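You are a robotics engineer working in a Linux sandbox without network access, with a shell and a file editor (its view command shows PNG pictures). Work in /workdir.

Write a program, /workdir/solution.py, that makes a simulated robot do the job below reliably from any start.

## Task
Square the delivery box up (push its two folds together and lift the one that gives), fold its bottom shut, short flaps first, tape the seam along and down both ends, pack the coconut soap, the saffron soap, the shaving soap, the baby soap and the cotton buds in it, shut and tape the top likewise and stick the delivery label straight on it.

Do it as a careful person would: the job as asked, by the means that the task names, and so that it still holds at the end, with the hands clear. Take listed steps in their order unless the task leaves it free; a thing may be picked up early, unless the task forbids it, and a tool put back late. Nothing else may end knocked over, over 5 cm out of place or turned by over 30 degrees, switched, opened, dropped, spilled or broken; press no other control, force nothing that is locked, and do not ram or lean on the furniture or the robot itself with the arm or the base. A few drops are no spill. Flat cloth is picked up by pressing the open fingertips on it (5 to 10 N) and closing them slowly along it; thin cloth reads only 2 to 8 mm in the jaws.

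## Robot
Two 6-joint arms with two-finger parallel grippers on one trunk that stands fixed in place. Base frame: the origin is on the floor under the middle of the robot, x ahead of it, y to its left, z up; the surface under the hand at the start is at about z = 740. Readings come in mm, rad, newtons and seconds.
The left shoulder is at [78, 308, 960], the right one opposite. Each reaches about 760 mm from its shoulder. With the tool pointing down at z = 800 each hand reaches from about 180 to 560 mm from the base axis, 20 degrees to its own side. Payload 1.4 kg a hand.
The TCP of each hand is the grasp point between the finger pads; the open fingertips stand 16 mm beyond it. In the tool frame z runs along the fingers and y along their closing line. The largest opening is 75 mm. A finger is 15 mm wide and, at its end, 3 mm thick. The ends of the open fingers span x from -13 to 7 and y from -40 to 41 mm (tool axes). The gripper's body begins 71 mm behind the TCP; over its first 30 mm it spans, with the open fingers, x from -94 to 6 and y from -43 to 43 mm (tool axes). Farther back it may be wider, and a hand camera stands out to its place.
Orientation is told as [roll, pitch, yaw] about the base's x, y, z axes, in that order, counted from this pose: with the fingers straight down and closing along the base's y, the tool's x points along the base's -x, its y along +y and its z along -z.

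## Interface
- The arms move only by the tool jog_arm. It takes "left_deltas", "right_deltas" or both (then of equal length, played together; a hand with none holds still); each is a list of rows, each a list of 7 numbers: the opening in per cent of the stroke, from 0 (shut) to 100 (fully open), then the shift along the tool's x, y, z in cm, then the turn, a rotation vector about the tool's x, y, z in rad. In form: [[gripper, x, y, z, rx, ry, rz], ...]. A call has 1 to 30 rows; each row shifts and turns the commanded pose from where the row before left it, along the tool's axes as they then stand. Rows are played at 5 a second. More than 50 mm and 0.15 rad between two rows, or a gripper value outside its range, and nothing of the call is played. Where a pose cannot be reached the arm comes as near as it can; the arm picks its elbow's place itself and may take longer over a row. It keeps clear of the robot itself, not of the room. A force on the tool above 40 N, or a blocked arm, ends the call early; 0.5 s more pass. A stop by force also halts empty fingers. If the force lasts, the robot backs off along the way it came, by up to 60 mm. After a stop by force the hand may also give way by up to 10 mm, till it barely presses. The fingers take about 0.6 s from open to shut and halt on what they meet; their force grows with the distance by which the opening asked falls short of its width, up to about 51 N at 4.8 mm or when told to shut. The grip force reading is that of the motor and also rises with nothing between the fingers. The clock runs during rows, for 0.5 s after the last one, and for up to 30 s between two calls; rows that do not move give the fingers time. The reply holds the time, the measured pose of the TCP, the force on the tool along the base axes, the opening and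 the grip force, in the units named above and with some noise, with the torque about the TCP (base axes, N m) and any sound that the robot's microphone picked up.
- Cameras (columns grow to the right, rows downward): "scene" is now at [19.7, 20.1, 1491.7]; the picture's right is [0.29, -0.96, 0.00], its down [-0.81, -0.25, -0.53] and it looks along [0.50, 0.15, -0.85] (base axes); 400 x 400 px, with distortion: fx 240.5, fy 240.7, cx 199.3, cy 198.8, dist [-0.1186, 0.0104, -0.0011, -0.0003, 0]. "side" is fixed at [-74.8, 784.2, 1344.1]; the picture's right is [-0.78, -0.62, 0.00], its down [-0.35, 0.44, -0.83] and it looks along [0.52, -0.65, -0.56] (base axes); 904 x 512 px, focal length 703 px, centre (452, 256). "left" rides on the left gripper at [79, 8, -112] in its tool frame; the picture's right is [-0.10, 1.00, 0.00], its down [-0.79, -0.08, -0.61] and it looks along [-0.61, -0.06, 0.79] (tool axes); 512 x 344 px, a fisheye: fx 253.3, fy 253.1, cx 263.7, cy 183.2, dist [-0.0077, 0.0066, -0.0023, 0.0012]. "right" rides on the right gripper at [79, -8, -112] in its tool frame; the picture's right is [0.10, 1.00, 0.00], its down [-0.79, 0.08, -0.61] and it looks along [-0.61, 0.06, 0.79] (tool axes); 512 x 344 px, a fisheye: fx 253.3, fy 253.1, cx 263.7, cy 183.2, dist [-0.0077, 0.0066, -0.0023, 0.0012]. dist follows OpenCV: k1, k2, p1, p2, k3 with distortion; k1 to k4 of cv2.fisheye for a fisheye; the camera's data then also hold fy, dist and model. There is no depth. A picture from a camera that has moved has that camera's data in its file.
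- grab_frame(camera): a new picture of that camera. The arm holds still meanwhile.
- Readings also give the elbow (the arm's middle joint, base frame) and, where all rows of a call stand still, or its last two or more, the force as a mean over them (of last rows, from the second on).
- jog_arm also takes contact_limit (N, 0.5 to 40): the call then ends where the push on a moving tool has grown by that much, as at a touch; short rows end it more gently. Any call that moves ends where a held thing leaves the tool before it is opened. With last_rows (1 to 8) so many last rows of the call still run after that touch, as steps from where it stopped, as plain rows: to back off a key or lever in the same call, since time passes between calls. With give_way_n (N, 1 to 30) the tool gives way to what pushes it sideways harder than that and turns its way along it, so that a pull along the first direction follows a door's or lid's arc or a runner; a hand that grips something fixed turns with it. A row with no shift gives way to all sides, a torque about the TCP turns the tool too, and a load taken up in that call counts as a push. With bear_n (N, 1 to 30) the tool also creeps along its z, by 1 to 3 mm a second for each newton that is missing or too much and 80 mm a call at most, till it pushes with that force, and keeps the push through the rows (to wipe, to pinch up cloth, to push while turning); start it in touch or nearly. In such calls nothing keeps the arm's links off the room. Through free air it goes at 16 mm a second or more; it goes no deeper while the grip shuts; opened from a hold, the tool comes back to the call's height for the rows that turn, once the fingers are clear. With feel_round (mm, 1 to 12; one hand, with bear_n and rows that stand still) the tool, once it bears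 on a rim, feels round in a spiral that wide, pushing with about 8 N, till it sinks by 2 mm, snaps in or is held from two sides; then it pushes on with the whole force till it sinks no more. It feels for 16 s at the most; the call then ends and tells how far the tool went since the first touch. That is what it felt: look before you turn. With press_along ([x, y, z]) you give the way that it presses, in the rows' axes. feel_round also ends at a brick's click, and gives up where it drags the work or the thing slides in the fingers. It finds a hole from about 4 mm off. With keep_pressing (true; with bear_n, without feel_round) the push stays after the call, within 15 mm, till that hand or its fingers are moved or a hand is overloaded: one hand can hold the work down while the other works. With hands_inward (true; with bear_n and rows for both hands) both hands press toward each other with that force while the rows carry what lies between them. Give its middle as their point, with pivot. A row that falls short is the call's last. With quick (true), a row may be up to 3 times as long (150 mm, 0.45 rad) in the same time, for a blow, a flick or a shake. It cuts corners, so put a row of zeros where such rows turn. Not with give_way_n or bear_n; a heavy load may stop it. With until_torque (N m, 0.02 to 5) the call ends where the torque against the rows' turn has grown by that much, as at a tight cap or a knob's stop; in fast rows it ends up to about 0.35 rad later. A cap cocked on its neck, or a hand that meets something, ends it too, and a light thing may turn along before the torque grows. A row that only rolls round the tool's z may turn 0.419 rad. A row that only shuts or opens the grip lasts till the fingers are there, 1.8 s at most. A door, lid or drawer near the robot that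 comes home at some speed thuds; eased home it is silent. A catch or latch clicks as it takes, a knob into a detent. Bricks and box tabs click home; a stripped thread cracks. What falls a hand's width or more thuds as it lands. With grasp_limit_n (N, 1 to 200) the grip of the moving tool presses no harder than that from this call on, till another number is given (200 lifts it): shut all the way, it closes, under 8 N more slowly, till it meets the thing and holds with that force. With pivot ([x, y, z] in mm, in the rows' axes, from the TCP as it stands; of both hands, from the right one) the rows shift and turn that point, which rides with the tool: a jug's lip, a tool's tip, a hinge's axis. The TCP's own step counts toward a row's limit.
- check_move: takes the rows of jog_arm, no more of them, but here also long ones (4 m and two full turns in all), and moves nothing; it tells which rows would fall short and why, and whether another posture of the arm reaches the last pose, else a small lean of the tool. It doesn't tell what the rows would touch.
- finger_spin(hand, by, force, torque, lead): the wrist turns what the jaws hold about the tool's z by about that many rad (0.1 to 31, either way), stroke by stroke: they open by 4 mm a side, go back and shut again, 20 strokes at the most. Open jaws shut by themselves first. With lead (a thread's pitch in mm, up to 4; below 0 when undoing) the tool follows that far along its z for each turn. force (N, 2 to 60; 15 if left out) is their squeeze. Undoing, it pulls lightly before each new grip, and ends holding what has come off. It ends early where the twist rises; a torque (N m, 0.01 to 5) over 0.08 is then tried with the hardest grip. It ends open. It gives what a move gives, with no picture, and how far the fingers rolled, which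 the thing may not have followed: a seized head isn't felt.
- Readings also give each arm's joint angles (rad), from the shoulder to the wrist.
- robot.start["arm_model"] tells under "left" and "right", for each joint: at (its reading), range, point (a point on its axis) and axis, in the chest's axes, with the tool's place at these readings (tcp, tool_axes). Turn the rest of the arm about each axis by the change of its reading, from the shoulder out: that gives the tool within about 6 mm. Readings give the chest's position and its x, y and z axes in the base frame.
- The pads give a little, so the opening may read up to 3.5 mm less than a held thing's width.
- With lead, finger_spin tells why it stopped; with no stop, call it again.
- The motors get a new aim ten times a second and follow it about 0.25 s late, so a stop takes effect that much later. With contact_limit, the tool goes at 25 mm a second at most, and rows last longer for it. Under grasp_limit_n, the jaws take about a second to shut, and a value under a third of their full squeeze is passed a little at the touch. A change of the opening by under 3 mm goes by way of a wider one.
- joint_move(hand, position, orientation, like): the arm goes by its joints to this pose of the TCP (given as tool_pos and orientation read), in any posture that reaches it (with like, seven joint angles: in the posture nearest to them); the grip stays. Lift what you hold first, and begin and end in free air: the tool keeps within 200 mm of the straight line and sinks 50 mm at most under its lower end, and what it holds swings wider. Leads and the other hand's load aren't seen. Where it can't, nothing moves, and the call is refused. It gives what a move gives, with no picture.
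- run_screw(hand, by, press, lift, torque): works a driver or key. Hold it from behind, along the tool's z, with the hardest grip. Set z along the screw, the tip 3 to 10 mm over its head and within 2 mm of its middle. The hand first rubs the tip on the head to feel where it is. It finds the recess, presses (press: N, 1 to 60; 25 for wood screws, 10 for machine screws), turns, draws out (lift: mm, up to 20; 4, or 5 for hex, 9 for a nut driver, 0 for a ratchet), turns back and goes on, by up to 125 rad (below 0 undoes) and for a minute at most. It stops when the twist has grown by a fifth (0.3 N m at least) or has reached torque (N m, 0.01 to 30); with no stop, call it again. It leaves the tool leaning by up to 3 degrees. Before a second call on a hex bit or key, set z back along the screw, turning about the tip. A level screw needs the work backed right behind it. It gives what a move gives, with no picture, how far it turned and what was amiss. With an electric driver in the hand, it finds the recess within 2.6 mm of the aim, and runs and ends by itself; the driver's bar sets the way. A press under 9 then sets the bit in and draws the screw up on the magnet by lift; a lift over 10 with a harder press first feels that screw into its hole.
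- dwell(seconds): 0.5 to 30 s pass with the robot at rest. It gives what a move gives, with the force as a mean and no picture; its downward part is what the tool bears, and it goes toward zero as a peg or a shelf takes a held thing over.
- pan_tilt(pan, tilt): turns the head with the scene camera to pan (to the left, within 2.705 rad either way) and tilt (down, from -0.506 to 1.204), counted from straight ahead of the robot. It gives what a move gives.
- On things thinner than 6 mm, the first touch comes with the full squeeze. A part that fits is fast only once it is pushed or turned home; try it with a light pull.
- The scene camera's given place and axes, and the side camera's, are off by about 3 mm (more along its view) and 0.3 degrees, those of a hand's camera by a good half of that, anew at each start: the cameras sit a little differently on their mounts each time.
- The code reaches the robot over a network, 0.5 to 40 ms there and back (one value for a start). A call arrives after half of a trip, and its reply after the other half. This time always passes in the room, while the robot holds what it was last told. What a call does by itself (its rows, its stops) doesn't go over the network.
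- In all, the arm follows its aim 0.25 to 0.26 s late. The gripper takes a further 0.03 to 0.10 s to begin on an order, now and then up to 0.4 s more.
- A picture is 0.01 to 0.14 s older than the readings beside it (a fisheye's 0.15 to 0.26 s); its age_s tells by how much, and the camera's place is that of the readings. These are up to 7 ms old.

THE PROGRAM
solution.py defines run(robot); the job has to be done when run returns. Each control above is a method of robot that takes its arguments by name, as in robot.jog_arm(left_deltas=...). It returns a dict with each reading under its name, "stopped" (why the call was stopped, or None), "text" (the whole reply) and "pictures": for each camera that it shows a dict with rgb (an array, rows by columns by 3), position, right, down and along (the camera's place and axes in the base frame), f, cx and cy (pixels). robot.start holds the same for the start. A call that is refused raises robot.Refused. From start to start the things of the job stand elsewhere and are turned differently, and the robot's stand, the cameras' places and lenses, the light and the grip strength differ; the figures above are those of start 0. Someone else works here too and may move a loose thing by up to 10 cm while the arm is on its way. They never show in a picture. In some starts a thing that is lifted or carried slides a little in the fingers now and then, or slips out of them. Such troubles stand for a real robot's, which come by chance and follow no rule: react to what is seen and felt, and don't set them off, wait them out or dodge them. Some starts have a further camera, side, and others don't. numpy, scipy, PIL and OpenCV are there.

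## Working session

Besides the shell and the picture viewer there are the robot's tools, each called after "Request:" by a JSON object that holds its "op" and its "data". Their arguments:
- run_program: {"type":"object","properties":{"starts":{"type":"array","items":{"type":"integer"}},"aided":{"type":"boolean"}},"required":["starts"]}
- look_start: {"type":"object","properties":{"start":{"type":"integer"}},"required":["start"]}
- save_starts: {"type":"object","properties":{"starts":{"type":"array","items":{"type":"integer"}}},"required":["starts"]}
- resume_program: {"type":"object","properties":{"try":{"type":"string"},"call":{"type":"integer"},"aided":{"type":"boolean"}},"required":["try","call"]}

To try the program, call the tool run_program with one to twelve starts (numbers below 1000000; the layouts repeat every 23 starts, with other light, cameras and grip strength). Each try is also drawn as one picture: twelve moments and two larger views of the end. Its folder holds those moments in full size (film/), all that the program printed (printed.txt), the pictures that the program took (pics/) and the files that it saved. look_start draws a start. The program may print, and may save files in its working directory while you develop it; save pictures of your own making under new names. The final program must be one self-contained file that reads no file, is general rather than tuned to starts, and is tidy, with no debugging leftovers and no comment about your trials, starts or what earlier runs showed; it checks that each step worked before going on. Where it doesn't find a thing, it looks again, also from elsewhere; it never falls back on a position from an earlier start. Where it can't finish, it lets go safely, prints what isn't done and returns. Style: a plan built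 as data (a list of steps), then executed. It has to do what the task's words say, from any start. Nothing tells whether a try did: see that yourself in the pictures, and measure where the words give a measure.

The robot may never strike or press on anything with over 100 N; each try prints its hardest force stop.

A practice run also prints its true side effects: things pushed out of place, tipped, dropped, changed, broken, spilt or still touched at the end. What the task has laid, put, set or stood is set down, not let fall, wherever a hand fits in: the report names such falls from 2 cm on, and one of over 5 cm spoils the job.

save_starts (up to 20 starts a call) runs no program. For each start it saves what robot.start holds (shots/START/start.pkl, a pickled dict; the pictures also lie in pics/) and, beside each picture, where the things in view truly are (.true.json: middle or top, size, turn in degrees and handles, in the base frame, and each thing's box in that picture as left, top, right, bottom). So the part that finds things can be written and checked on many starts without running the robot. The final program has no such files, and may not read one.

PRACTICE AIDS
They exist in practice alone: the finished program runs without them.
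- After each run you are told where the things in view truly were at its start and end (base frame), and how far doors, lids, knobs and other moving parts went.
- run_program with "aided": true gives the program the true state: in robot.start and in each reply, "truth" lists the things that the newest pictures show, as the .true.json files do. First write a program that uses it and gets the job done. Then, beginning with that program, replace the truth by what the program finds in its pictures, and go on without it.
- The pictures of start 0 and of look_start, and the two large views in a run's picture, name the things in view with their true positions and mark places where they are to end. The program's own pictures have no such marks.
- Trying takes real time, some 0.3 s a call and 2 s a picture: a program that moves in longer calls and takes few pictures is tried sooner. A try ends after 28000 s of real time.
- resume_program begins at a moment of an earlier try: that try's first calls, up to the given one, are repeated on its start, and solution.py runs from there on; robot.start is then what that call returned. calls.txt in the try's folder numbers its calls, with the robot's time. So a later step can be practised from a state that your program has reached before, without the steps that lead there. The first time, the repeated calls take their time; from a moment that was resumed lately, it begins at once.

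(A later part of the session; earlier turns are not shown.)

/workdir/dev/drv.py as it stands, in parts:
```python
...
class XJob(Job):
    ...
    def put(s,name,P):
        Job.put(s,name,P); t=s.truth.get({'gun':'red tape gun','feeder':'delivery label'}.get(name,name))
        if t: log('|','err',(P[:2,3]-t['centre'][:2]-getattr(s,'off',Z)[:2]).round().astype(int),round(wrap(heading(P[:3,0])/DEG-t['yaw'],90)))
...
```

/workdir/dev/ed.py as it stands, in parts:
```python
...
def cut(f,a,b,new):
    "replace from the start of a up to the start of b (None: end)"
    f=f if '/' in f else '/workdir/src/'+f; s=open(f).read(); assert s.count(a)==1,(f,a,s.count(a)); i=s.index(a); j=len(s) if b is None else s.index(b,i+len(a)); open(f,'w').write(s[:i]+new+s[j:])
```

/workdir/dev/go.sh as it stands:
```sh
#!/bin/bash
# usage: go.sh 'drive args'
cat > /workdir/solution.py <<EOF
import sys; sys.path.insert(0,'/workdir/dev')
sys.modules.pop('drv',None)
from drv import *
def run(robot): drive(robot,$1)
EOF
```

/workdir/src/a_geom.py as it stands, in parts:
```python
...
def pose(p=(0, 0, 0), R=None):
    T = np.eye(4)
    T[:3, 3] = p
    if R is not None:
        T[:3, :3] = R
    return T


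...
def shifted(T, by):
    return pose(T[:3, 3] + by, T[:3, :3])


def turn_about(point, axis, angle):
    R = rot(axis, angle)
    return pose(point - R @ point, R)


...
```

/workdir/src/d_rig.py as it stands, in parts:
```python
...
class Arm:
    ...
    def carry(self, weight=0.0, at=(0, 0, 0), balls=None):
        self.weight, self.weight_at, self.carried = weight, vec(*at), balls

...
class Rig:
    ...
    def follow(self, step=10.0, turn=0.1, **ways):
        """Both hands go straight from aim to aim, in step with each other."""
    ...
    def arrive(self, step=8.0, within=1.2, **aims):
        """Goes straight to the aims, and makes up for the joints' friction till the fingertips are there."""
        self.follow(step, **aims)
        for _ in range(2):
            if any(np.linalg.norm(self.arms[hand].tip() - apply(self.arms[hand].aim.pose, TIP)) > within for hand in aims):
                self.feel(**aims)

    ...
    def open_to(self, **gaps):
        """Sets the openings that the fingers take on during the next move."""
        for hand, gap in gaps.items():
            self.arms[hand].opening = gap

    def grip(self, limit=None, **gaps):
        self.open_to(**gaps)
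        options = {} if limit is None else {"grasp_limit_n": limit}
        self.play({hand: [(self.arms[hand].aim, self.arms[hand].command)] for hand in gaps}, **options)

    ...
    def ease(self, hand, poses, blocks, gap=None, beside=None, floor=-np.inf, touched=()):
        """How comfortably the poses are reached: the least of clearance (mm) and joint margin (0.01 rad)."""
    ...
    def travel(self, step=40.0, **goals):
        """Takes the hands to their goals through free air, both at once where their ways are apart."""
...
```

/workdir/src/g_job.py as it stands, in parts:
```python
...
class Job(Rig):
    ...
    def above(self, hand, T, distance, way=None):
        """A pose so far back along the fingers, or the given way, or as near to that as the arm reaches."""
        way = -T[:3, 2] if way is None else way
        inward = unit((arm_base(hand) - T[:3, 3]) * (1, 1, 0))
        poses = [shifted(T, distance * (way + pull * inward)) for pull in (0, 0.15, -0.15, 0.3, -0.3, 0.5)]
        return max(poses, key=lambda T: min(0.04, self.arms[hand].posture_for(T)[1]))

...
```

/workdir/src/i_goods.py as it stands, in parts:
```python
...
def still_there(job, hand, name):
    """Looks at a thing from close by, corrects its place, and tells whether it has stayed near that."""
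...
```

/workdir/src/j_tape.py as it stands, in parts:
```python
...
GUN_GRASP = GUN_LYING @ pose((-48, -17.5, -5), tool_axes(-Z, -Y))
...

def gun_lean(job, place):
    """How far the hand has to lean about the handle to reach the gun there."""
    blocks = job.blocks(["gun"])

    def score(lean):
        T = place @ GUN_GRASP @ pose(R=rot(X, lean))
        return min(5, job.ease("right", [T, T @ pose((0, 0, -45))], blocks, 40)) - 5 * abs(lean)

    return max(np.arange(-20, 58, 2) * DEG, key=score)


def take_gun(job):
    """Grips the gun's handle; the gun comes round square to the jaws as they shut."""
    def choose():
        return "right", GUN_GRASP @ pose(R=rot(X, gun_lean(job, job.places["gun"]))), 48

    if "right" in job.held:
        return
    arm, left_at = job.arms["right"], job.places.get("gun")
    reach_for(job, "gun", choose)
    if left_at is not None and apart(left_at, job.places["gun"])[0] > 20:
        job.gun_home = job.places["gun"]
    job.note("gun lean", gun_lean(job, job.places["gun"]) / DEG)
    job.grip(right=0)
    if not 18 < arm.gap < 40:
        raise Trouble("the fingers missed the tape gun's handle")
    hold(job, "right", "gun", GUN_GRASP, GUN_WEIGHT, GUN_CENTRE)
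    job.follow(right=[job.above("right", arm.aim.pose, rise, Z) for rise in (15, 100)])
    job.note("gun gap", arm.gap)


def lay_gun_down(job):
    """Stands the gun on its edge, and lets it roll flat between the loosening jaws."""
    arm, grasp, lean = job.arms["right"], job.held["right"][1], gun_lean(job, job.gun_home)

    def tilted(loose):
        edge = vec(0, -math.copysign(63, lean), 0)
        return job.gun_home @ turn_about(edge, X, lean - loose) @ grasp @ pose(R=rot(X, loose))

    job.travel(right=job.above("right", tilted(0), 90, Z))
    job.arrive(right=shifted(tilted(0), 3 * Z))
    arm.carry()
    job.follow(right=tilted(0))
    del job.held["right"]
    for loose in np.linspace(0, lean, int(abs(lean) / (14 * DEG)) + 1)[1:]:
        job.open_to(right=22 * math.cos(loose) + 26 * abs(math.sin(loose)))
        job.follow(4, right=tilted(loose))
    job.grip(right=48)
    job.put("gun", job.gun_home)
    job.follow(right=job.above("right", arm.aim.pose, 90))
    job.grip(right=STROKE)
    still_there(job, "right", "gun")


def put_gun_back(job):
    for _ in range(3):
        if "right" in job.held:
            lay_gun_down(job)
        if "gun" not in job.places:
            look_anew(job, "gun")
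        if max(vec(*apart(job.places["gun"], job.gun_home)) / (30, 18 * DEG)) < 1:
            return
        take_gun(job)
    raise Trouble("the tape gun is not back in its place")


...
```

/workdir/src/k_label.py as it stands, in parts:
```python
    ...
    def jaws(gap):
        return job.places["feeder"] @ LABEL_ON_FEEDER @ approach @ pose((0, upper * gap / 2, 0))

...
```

```bash
cd /workdir; cat src/i_goods.py
```

```text
from h_box import *

# ----------------------------------------------------------------------------------------------
# Picking things up and setting them down
# ----------------------------------------------------------------------------------------------

# Where each packet goes in the box (x, y, yaw, lean about its length), and how it is held (shift, tilt):
# the hand fits in only with its camera toward an end wall and tilted up.
SLOTS = {
    "shaving soap": (60, -39, 0, -11, 0, 13),
    "coconut soap": (51, 42, 0, 11, 0, 1),
    "baby soap": (53, 2, 0, 0, 4, 9),
    "cotton buds": (-50, -33, 180, 12, 0, 17),
    "saffron soap": (-51, 16, 180, 0, 0, 4),
}
BOX_FLOOR = 2 * CARD


def size_of(job, name):
    return 2 * job.kinds[name].seen[0][1]


def carried_balls(job, name, grasp):
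    """Balls in the tool frame that stand for a held thing; grasp is the tool's pose in the thing's frame."""
    solid = placed(inv(grasp), job.kinds[name].solid)
    points = np.unique(lattice([(T, np.maximum(half - 10, 0)) for T, half in solid], 32).round(), axis=0)
    return np.c_[points, np.full(len(points), min(13, 3 + min(half.min() for _, half in solid)))]


def hold(job, hand, name, grasp, weight, centre):
    job.arms[hand].carry(weight, apply(inv(grasp), centre), carried_balls(job, name, grasp))
    job.held[hand] = name, grasp
    job.things.pop(name, None)
    job.places.pop(name, None)


def look_anew(job, name):
    """Finds a thing that is not where it was; a packet may have tipped over."""
    job.things.pop(name, None)
    job.places.pop(name, None)
    views, kinds = job.watch_box(), None
    job.travel(**PARKED)
    if name in GOODS:
        colour, (length, width, height) = GOODS[name]
        kinds = [packet(colour, size) for size in ((length, width, height), (length, height, width), (height, width, length))]
    job.locate(name, job.look("scene") + views[1:], kinds)


def still_there(job, hand, name):
    """Looks at a thing from close by, corrects its place, and tells whether it has stayed near that."""
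    expected = job.places.pop(name)
    seen, score = job.kinds[name].refine(job.look(hand), expected, job.blocks([name]), (12, 6, 3))
    job.note("close look", name, score, apart(seen, expected))
    if score > 0.38:
        job.put(name, seen)
    return name in job.places and max(vec(*apart(seen, expected)) / (8, 9 * DEG)) < 1


def reach_for(job, name, choose):
    """Brings the open fingers round a thing, watching it on the way; returns the hand and the rest of the choice."""
    for _ in range(5):
        if name not in job.places:
            look_anew(job, name)
        hand, approach, gap, *rest = choose()
        start = job.above(hand, job.places[name] @ approach, 85)
        job.open_to(**{hand: STROKE})
        job.travel(**{hand: start})
        for distance in (36, 0):
            if not still_there(job, hand, name):
                break
            job.open_to(**{hand: gap})
            job.arrive(**{hand: job.above(hand, job.places[name] @ approach, distance)})
        else:
            if still_there(job, hand, name):
                return hand, *rest
        job.follow(**{hand: start})
    raise Trouble(f"the {name} is not to be found twice in one place")


def set_down(job, hand, T, gap, rise=45):
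    """Lowers the held thing to the pose T, lets go of it and draws the hand up."""
    arm, (name, grasp) = job.arms[hand], job.held[hand]
    job.arrive(**{hand: shifted(T, 4 * Z) @ grasp})
    if arm.gap < 10:
        raise Trouble(f"the {name} slipped out of the fingers")
    arm.carry()
    job.follow(3, **{hand: Aim(T @ grasp, -Z, trim=arm.aim.trim)})
    job.grip(**{hand: gap})
    del job.held[hand]
    job.put(name, flat_pose(*T[:2, 3], heading(T[:3, 0])))
    job.follow(**{hand: job.above(hand, arm.aim.pose, rise, Z)})


def packet_grasp(size, shift, tilt, depth=14.0):
    return pose((shift, 0, size[2] - depth), aimed(math.pi, -tilt * DEG)) @ pose(-TIP)


def packet_approach(size, grasp, about, lean):
    """The grasp from either end, and leaning about the packet's length; the packet comes round as the jaws shut."""
    return pose(R=rot(Z, math.pi * (about > 0))) @ turn_about(grasp[:3, 3] - 8 * Z, X, lean * DEG) @ grasp


def ease_of_picking(job, hand, name, T, floor=-np.inf):
    gap = min(STROKE, size_of(job, name)[1] + 16)
    return job.ease(hand, [T, T @ pose((0, 0, -45))], job.blocks([name]), gap, floor=floor)


def best_approach(job, hand, name, place, grasp):
    options = [(packet_approach(size_of(job, name), grasp, about, lean), abs(lean))
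               for lean in (0, -9, 9, -18, 18) for about in (0, 1)]
    best = -np.inf, None
    for approach, lean in options:
        ease = min(8, ease_of_picking(job, hand, name, place @ approach, best[0])) - lean / 6
        best = max(best, (ease, approach), key=lambda option: option[0])
        if ease == 8:
            break
    return best


def lift_packet(job, hand, name, grasp):
    size, arm = size_of(job, name), job.arms[hand]
    job.grip(**{hand: 0})
    if not -6 < arm.gap - size[1] < 14:
        del job.places[name]
        raise Trouble(f"the fingers missed the {name}")
    hold(job, hand, name, grasp, 0.8, Z * size[2] / 2)
    job.follow(**{hand: job.above(hand, arm.aim.pose, 65, Z)})


def move_packet(job, name):
    """Sets a packet down out of the way, where it is easy to take for packing."""
    def choose():
        size, options = size_of(job, name), []

        def grasps(values):
            grasp = packet_grasp(size, values[3], values[2], min(size[2] - 14, 20 + 0.25 * abs(values[1])))
            return packet_approach(size, grasp, *values[:2]), grasp

        def score(values, floor):
            ease = ease_of_picking(job, hand, name, job.places[name] @ grasps(values)[0], floor)
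            return min(10, 3 * ease) - np.abs(values[1:]) @ (0.1, 0.04, 0.1)

        for hand in SIDE:
            ease, values = best_choice(score, (-1, -42, -50, -12), (1, 42, 20, 12), [(-1, 0, 0, 0), (1, 0, 0, 0)], 300, 9.5)
            if ease > -4:
                worth, spot = parking_spot(job, hand, name, grasps(values)[1])
                options.append((ease + worth, hand, grasps(values)[0], min(STROKE, size[1] + 18 + abs(values[1]) / 2),
                                grasps(values)[1], spot))
                job.note("move", name, hand, ease, values, worth, spot)
        options = [option for option in options if option[-1] is not None]
        if not options:
            raise Trouble(f"the {name} cannot be moved to a free place")
        return max(options, key=lambda option: option[0])[1:]

    hand, grasp, spot = reach_for(job, name, choose)
    lift_packet(job, hand, name, grasp)
    put_aside(job, hand, spot)


def put_aside(job, hand, spot):
    name, grasp = job.held[hand]
    if spot is None:
        raise Trouble(f"the bench has no free place for the {name}")
    job.travel(**{hand: job.above(hand, spot @ grasp, 65, Z)})
    set_down(job, hand, spot, min(STROKE, size_of(job, name)[1] + 16))


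def parking_spot(job, hand, name, grasp):
    size, blocks = size_of(job, name), job.blocks([name, "table"])
    low = (TABLE + 12) * Z
    places = np.c_[job.random.uniform((180, -420, -math.pi), (680, 640, math.pi), (9000, 3))]
    rim = lattice([(HERE, size * (0.5, 0.5, 0))], 25)[::2]
    points = rim @ turns(Z, places[:, 2]).transpose(0, 2, 1) + (places * (1, 1, 0))[:, None] + low
    slack = np.min([job.clutter(points) - 14, block_distance(blocks, points) - 20, job.ground.inside(points) - 15,
                    block_distance(blocks, points + 50 * Z) - 20, job.spare(points) - 6], axis=(0, 2))
    best = -np.inf, None
    for index in np.flatnonzero(slack > 0)[:500]:
        spot = flat_pose(*places[index])
        worth = -abs(slack[index] - 8) / 15 - apart(spot, job.places.get(name, job.arms[hand].reading))[0] / 150
        if worth + 8 > best[0]:
            ease = min(8, ease_of_picking(job, hand, name, spot @ grasp, 3))
            if ease > 3 and worth + ease > best[0]:
                for_box = packet_grasp(size, *SLOTS[name][4:])
                ease = min(ease, max(-20, best_approach(job, hand, name, spot, for_box)[0]))
                best = max(best, (worth + ease, spot), key=lambda option: option[0])
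    return best


# ----------------------------------------------------------------------------------------------
# Packing
# ----------------------------------------------------------------------------------------------

def slot_way(F, size, slot):
    """The packet's poses on its way down the middle of the box and across to its slot, and the grasp for them."""
    x, y, yaw, lean, shift, tilt = slot
    height = TABLE + BOX_FLOOR - F[2, 3] + size[1] / 2 * abs(math.sin(lean * DEG))
    way = [F @ flat_pose(x - inward * np.clip(x, -3, 3), y - inward * 1.5 * lean * math.cos(yaw * DEG), yaw * DEG, height + rise)
           @ pose(R=rot(X, lean * DEG)) for rise, inward in ((180, 1), (125, 1), (85, 1), (60, 1), (14, 1), (0, 0))]
    return way, packet_grasp(size, shift, tilt)


def ease_of_slot(job, hand, name, F, slot, floor=-np.inf):
    size = size_of(job, name)
    way, grasp = slot_way(F, size, slot)
    blocks = job.box.blocks + [part for other in job.packed for part in job.things[other]]
    body = lattice([part for T in (way[-2], shifted(way[-1], 12 * Z)) for part in placed(T, job.kinds[name].solid)], 20)
    worst = min(block_distance(blocks, body).min(), (vec(LENGTH, WIDTH) / 2 - np.abs(apply(inv(F), body)[:, :2])).min())
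    if worst <= floor:
        return worst
    return min(worst, 2 + job.ease(hand, [T @ grasp for T in way[:1:-1]], blocks, size[1] + 4, floor=floor))


def pack(job, name):
    """Sets a packet into its slot, or as near to that as the packets before it allow."""
    def score(slot, floor):
        ease = ease_of_slot(job, hand, name, F, slot, floor)
        return min(4, ease, 5 * ease) - np.abs(slot - SLOTS[name]).sum() / 12

    def choose():
        for _ in range(3):
            size = size_of(job, name)
            ease, slot = best_choice(score, (-75, -55, -30, -18, 16 - size[0] / 2, 0), (75, 55, 210, 18, size[0] / 2 - 16, 32),
                                     [SLOTS[name], *SLOTS.values()], 500, 3.5)
            picking, approach = best_approach(job, hand, name, job.places[name], slot_way(F, size, slot)[1])
            job.note("slot", ease, picking, slot)
            if ease_of_slot(job, hand, name, F, slot) < -3:
                raise Trouble(f"the box has no room for the {name}")
            if picking > 0:
                return hand, approach, min(STROKE, size[1] + 20), slot
            move_packet(job, name)
        raise Trouble(f"the {name} cannot be held so that it goes into the box")

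    hand, F = "left", bring_box(job, job.stations["packing"])
    slot = reach_for(job, name, choose)[1]
    size = size_of(job, name)
    way, grasp = slot_way(F, size, slot)
    lift_packet(job, hand, name, grasp)
    job.travel(left=job.eased(hand, way[0] @ grasp))
    views = job.look("scene", *SIDE)
    job.see_box(views, rigid=True)
    way = slot_way(job.box.frame(heading(F[:3, 0])), size, slot)[0]
    grasp = see_hold(job, hand, views[1:])
    job.follow(left=[job.eased(hand, T @ grasp) for T in way[:3]])
    job.arrive(left=way[3] @ grasp)
    job.follow(8, left=way[4] @ grasp)
    set_down(job, hand, way[5], size[1] + 8, 22)
    job.kinds[name] = packet(GOODS[name][0], size, BOX_FLOOR)
    job.packed[name] = inv(job.box.pose) @ job.places.pop(name)
    job.follow(15, left=[job.eased(hand, T @ grasp) for T in way[3::-1]])
    job.grip(left=STROKE)
    see_packed(job, job.look("scene", *SIDE))


def see_packed(job, views):
    """Finds how the packets now stand in the box."""
    job.see_box(views, rigid=True)
    for name, T in job.packed.items():
        seen, score = job.kinds[name].refine(views, job.box.pose @ T, job.blocks([name]), (9, 5, 3))
        job.note("packed", name, score, apart(seen, job.box.pose @ T), inv(job.box.frame(1.2)) @ seen)
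        if score > 0.4:
            job.packed[name] = inv(job.box.pose) @ seen
    job.put_box(job.box)


def see_hold(job, hand, views):
    """Finds how the held thing has slid and turned between the pads, and returns the grasp as it now is."""
    name, grasp = job.held[hand]
    kind, tool = job.kinds[name], job.arms[hand].tool()

    def slid(values):
        return pose(values[:3], rot(values[3:], 1)) @ inv(grasp)

    def shape(values):
        return placed(tool @ slid(values), kind.seen)

    seeds = [vec(x, 0, z, 0, turn * DEG, 0) for turn in range(-21, 22, 7) for x in (-7, 0, 7) for z in (-7, 0, 7)]
    start = max(seeds, key=lambda seed: contrast(views, shape(seed), kind.colour)[0] - np.abs(seed) @ HOLD_DOUBT)
    values, share = settle(views, shape, start, vec(3, 0.5, 3, 0.02, 0.08, 0.02), kind.colour, reaches=(12, 6, 3))
    job.note("hold", name, share, values[:3], values[3:] / DEG)
    if share > 0.4:
        job.held[hand] = name, inv(slid(values))
    return job.held[hand][1]


HOLD_DOUBT = vec(0.004, 0, 0.004, 0, 0.3, 0)
```

```bash
cd /workdir; cat dev/ed.py; cat dev/dry.py; cat dev/dryall.sh; cat dev/fm.py; PYTHONPATH=dev python3 - <<'E'
from ed import *
f='src/j_tape.py'
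cut(f,'def gun_lean','def take_gun','''def leaning(place, grasp, lean, loose):
    """The tool's pose when it leans about the handle, by `loose` against the gun and by the rest with it."""
    edge = vec(0, -math.copysign(63, lean), 0)
    return place @ turn_about(edge, X, lean - loose) @ grasp @ pose(R=rot(X, loose))


def gun_lean(job, place, grasp=GUN_GRASP):
    """How far the hand has to lean about the handle to reach the gun there."""
    blocks = job.blocks(["gun"])

    def score(lean):
        T = leaning(place, grasp, lean, lean)
        poses = [T, T @ pose((0, 0, -45)), leaning(place, grasp, lean, lean / 2), leaning(place, grasp, lean, 0)]
        return min(5, job.ease("right", poses, blocks, 40)) - 5 * abs(lean)

    return max(np.arange(-20, 62, 2) * DEG, key=score)


''')
cut(f,'def lay_gun_down','def put_gun_back','''def lay_gun_down(job):
    """Stands the gun on its edge, and lets it roll flat between the loosening jaws."""
    arm, grasp = job.arms["right"], job.held["right"][1]
    balls, arm.carried = arm.carried, None
    lean = gun_lean(job, job.gun_home, grasp)
    arm.carried = balls
    on_edge = leaning(job.gun_home, grasp, lean, 0)
    job.travel(right=job.above("right", on_edge, 90, Z))
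    job.arrive(right=shifted(on_edge, 3 * Z))
    arm.carry()
    job.follow(right=on_edge)
    del job.held["right"]
    for loose in np.linspace(0, lean, int(abs(lean) / (14 * DEG)) + 1)[1:]:
        job.open_to(right=22 * math.cos(loose) + 26 * abs(math.sin(loose)))
        job.follow(4, right=leaning(job.gun_home, grasp, lean, loose))
    job.grip(right=48)
    job.put("gun", job.gun_home)
    job.follow(right=job.above("right", arm.aim.pose, 90))
    job.grip(right=STROKE)
    still_there(job, "right", "gun")


''')
E
grep -n "def gun_lean\|def take_gun\|def put_gun_back\|def lay_gun" src/j_tape.py
dev/go.sh "ck=('066',10),keep=True,tries=1,last=16,hook=lambda j:setattr(j,'gun_home',j.homes['gun'])"
```

```text
def sub(f,a,b):
    f=f if '/' in f else '/workdir/src/'+f; s=open(f).read(); assert s.count(a)==1,(f,a,s.count(a)); open(f,'w').write(s.replace(a,b))
def cut(f,a,b,new):
    "replace from the start of a up to the start of b (None: end)"
    f=f if '/' in f else '/workdir/src/'+f; s=open(f).read(); assert s.count(a)==1,(f,a,s.count(a)); i=s.index(a); j=len(s) if b is None else s.index(b,i+len(a)); open(f,'w').write(s[:i]+new+s[j:])
"""offline dry run of the plan with perfect physics and no vision: dry.py [layouts] [verbose]"""
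import sys,inspect; sys.path.insert(0,'/workdir/dev')
from t8 import *
import i_goods,j_tape,k_label,f_things
class Dry(XJob):
    def call(s,control,**kw):
        s.n+=1; fs=[]; f=sys._getframe()
        while f: fs.append(f.f_code.co_name); f=f.f_back
        s.t+=kw.get('seconds',0)+(0.5+0.2*max([len(v) for k,v in kw.items() if 'deltas' in k]) if control=='jog_arm' else 0)
        for h,a in s.arms.items():
            if h+'_deltas' in kw:
                r=np.array(kw[h+'_deltas']); assert np.linalg.norm(r[:,1:4],axis=1).max()<=5 and np.linalg.norm(r[:,4:],axis=1).max()<=.15 and 0<=r[0,0]<=100
                a.reading=forward(h,(a.posture_for(a.aim.pose)[0]-a.zeros+UNREAD_FLEX*inverse(h,a.command)[0])/(1+UNREAD_FLEX))
                g={'pinch':2.4,'lift_packet':31,'take_gun':21.8}
                if a.opening>0: a.gap=a.opening; a.stop=0
                else:
                    if 'grip' in fs: a.stop=max(g.get(n,0) for n in fs)
                    a.gap=getattr(a,'stop',0)
        if control=='jog_arm':
            (p,ra),(q,rb)=(a.body(inverse(h,a.command)[0],a.gap,True) for h,a in s.arms.items()); d=(cdist(p[0],q[0])-ra[:,None]-rb).min()
            if d<14: s.warn[('arms',fs[[i for i,n in enumerate(fs) if n not in('call','play','follow','feel','arrive','grip','travel','step')][0]])]=round(d)
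        if 'roll_along' in fs: s.rips+=0.5
        return dict(text='',stopped=None)
    def look(s,*c): s.pics+=len(c); return [None]*len(c)
    def see_box(s,views=None,loose=(),rigid=False): views or s.watch_box(); return 0
Kind.refine=lambda s,v,T,*a:(T,1.0)
for m in (i_goods,j_tape,k_label): m.see_hold=lambda job,h,v:job.held[h][1]
k_label.contrast=lambda *a:[1]
for k in eval(sys.argv[1]):
    job=fake(k); job.__class__=Dry; job.pics=0; job.warn={}; job.gun_home=job.places["gun"]; t=time.time(); out=[]
    Kind.find=lambda s,*a,**k:(job.gun_home if s.colour=='red' else label_place(job),1.0)
    def note(*w):
        if len(sys.argv)>2 and w[0] in sys.argv[2].split(','): say('   ',*w)
    if len(sys.argv)>3: explain(job,sys.modules[sys.argv[3]])
    job.note=note; job.travel(**PARKED)
    for i,(name,step,*args) in list(enumerate(PLAN))[1:]:
        try: step(job,*args)
        except Exception as e:
            tb=traceback.extract_tb(e.__traceback__); print(k,f'FAILED step {i}: {e!r} '+' '.join(f'{f.name}:{f.lineno}' for f in tb[1:])); del job.note; pickle.dump({k:v for k,v in job.__dict__.items() if k!='robot'},open(f'/tmp/fail{k}.pkl','wb')); break
    else: print(k,'ok calls',job.n,'pics',job.pics,'t',round(job.t),'cpu',round(time.time()-t),job.warn)
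cd /workdir; export OMP_NUM_THREADS=1 OPENBLAS_NUM_THREADS=1
python3 dev/dry.py [5,2,6,16,7,9] $1 > /tmp/o1 2>&1 & python3 dev/dry.py [13,0,3,18,21,22] $1 > /tmp/o2 2>&1; wait; cat /tmp/o1 /tmp/o2 | cut -c1-250
"""fm.py RUN i j k : film frames side by side -> view/a.jpg"""
import sys,glob,cv2,numpy as np
F=sorted(glob.glob(f'/workdir/runs/{sys.argv[1]}*/film/*.png')); ims=[cv2.imread(F[int(i)]) for i in sys.argv[2:]]
print(ims[0].shape); s=min(1,1400/sum(i.shape[1] for i in ims))
cv2.imwrite('/workdir/view/a.jpg',cv2.resize(np.hstack(ims),None,fx=s,fy=s,interpolation=cv2.INTER_AREA))
31:def gun_lean(job, place, grasp=GUN_GRASP):
43:def take_gun(job):
63:def lay_gun_down(job):
85:def put_gun_back(job):
```

Request:
{"op": "resume_program", "data": {"try": "066_start0", "call": 366, "aided": true}}

```text
start 0: the program ran to its end; ended at 909 s after 187 calls; force stops 0; side effects: order carton back top is still touched; picture: runs/068_start0/film.png
truly, at the start (base frame, mm): delivery box middle [358.0, 175.0, 742.0], turned -89.0 degrees; coconut soap middle [277.0, 392.0, 766.0], turned -56.0 degrees; delivery box inside top [313.0, 174.0, 813.0], turned -89.0 degrees; saffron soap middle [357.0, 453.0, 766.0], turned -81.0 degrees; shaving soap middle [365.0, 361.0, 760.0], turned 25.0 degrees; baby soap middle [513.0, 462.0, 764.0], turned 101.0 degrees; cotton buds middle [598.0, 399.0, 762.0], turned 103.0 degrees; delivery label middle [360.0, -126.0, 815.0], turned -88.0 degrees; delivery box back bottom flap middle [273.0, 34.0, 751.0], turned to 0.0 degrees (shut 90.0, open 0.0); delivery box back wall middle [359.0, 35.0, 751.0], turned to 178.0 degrees (shut 90.0, open 0.0); display hook middle [352.0, 542.0, 751.0], turned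 -87.0 degrees; delivery box front bottom flap middle [271.0, 174.0, 742.0], turned to 0.0 degrees (shut 90.0, open 0.0); label feeder middle [398.0, -125.0, 777.0], turned -88.0 degrees; delivery box back top flap middle [446.0, 36.0, 751.0], turned to 0.0 degrees (shut 90.0, open 0.0); red price ticket middle [465.0, 535.0, 755.0], turned -87.0 degrees; delivery box left bottom flap middle [275.0, 204.0, 748.0], turned to 0.0 degrees (shut 90.0, open 0.0)
truly, at the end (base frame, mm): delivery box middle [343.0, 127.0, 792.0], turned 70.0 degrees; coconut soap middle [389.0, 164.0, 773.0], turned -107.0 degrees; delivery box inside top [410.0, 102.0, 748.0], turned 70.0 degrees; saffron soap middle [357.0, 453.0, 766.0], turned -81.0 degrees; shaving soap middle [469.0, 145.0, 767.0], turned -111.0 degrees; baby soap middle [429.0, 148.0, 771.0], turned 72.0 degrees; cotton buds middle [433.0, 41.0, 769.0], turned -112.0 degrees; delivery label middle [360.0, -126.0, 815.0], turned -88.0 degrees; delivery box back wall middle [479.0, 81.0, 792.0], turned to 91.8 degrees (shut 90.0, open 0.0); delivery box left wall middle [376.0, 8.0, 792.0], turned to 88.2 degrees (shut 90.0, open 0.0); delivery box left bottom flap middle [387.0, 42.0, 746.0], turned to 89.8 degrees (shut 90.0, open 0.0); delivery box back bottom flap middle [446.0, 93.0, 742.0], turned to 89.9 degrees (shut 90.0, open 0.0); delivery box back top flap middle [479.0, 81.0, 879.0], turned to 1.1 degrees (shut 90.0, open 0.0); delivery box left top flap middle [376.0, 9.0, 875.0], turned to 1.2 degrees (shut 90.0, open 0.0); delivery box front bottom flap middle [376.0, 114.0, 742.0], turned to 90.1 degrees (shut 90.0, open 0.0); delivery box right bottom flap middle [435.0, 165.0, 746.0], turned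 to 89.8 degrees (shut 90.0, open 0.0)
truly, parts that move: delivery box back bottom flap turns from 90 (shut) to 0 (open) degrees: 0 at the start, 0 to 90.1 on the way, 89.9 at the end; delivery box back wall turns from 90 (shut) to 0 (open) degrees: 178 at the start, 91.8 to 178 on the way, 91.8 at the end; delivery box front bottom flap turns from 90 (shut) to 0 (open) degrees: 0 at the start, 0 to 90.3 on the way, 90.1 at the end; delivery box back top flap turns from 90 (shut) to 0 (open) degrees: 0 at the start, -2.2 to 1.1 on the way, 1.1 at the end; delivery box left bottom flap turns from 90 (shut) to 0 (open) degrees: 0 at the start, 0 to 90 on the way, 89.8 at the end; delivery box right wall turns from 90 (shut) to 0 (open) degrees: 88.2 at the start, 88.2 to 88.2 on the way, 88.2 at the end; delivery box left wall turns from 90 (shut) to 0 (open) degrees: 88.2 at the start, 88.2 to 88.2 on the way, 88.2 at the end; delivery box right top flap turns from 90 (shut) to 0 (open) degrees: 0 at the start, 0 to 0.4 on the way, 0.4 at the end
553 TROUBLE a hand could not go all the way pack:246 set_down:88 grip:219 play:174
FAILED step 15 call 553:
```

```bash
cd /workdir; cat runs/068_start0/log.txt | cut -c1-220
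```

```text
STEP 10 call 366 t 633: put the tape gun back 
   377 close look gun 0.88 (3.8 0.02) | err [2 3] 0 
   cpu 1.2 
STEP 11 call 377 t 651: turn the box over 
   377 tip 20 [5.0 23 73 58 -1.0 60 50 -0.79] 
   387 box 0.78 [1 4 -1 88] | err [3 5 3] c=88 
   387 tip 21 [-8.5 25 73 54 -0.41 69 48 -0.85] 
   397 box 0.88 [1 1 0 88] | err [4 1 0] c=88 
   cpu 5.2 
STEP 12 call 397 t 703: pack the shaving soap 
   397 swing (9 29 28 15 29 15 -34 -108) left 
   413 box 0.88 [-1 2 0 88 0 1 0 0] | err [3 2 -1] c=88 
   413 slot 3.6 8.0 [60 -39 0.00 -13 0.35 10.0] 
   417 close look shaving soap 0.62 (2.7 0.00) | err [2 3] 0 
   422 close look shaving soap 0.71 (1.8 0.01) | err [1 3] 1 
   427 close look shaving soap 0.68 (1.2 0.02) | err [1 2] 0 
   434 box 0.91 [-1 -1 0 88] | err [2 2 -1] c=88 
   434 hold shaving soap 0.60 [-1.9 -0.08 -1.6] [0.22 -1.6 -0.76] 
   451 box 0.88 [1 0 0 88] | err [4 0 -1] c=88 
   451 packed shaving soap 0.61 (4.7 0.02) <56 -37 1> | err [4 0 -1] c=88 
   cpu 6.4 
STEP 13 call 451 t 783: pack the coconut soap 
   451 slot 4.0 8.0 [51 42 0.00 11 0.00 1.0] 
   454 close look coconut soap 0.94 (3.2 0.00) | err [1 3] 0 
   459 close look coconut soap 0.93 (1.2 0.00) | err [0 2] 0 
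   463 close look coconut soap 0.90 (0.71 0.00) | err [0 1] 0 
   471 box 0.90 [-1 0 1 88] | err [2 1 0] c=88 
   471 hold coconut soap 1.0 [1.4 0.11 1.7] [0.26 0.23 -0.32] 
   488 box 0.93 [0 0 0 88] | err [2 1 -1] c=88 
   488 packed shaving soap 0.62 (4.4 0.08) <59 -39 -4> 
   488 packed coconut soap 0.63 (6.6 0.00) <49 36 -0> | err [2 1 -1] c=88 
   cpu 2.2 
STEP 14 call 488 t 831: pack the baby soap 
   488 slot 1.6 8.0 [53 -2.1 3.1 0.47 4.0 7.4] 
   491 close look baby soap 0.83 (2.5 0.01) | err [3 3] 0 
   495 close look baby soap 0.94 (1.8 0.00) | err [1 4] 0 
   500 close look baby soap 0.89 (0.49 0.00) | err [1 4] 0 
   507 box 0.92 [0 0 0 88] | err [2 0 0] c=88 
   507 hold baby soap 0.95 [-1.0 -0.15 -0.99] [0.17 -0.16 -0.51] 
   523 box 0.94 [3 0 0 88] | err [3 0 0] c=88 
   523 packed shaving soap 0.61 (0.57 0.08) <59 -39 -8> 
   523 packed coconut soap 0.53 (5.6 0.10) <49 41 5> 
   523 packed baby soap 0.93 (4.9 0.01) <48 -2 2> | err [3 0 0] c=88 
   cpu 3.0 
STEP 15 call 523 t 871: pack the cotton buds 
   523 slot 4.0 6.5 [-50 -33 180 12 0.00 17] 
   526 close look cotton buds 0.87 (5.0 0.01) | err [8 4] 0 
   531 close look cotton buds 0.94 (1.2 0.00) | err [7 4] 0 
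   536 close look cotton buds 0.93 (2.9 0.00) | err [4 4] -1 
   543 box 0.91 [0 1 0 88] | err [3 1 0] c=88 
   543 hold cotton buds 0.61 [-0.50 0.11 4.9] [1.2 -13 0.86] 
  ! 551 jog_arm ['the left forearm leant on something, up to 6 N'] 
  ! 552 jog_arm ['the left forearm leant on something, up to 8 N'] 
  ! 553 jog_arm ["left hand out of reach, approached as far as the arm can: row 1 (row 1: the arm can't take that pose from this posture; short by 0.0 mm and 0.07 rad 
   553 TROUBLE a hand could not go all the way pack:246 set_down:88 grip:219 play:174 
FAILED step 15 call 553: Stopped('a hand could not go all the way') attempt:218 pack:246 set_down:88 grip:219 play:174 
```

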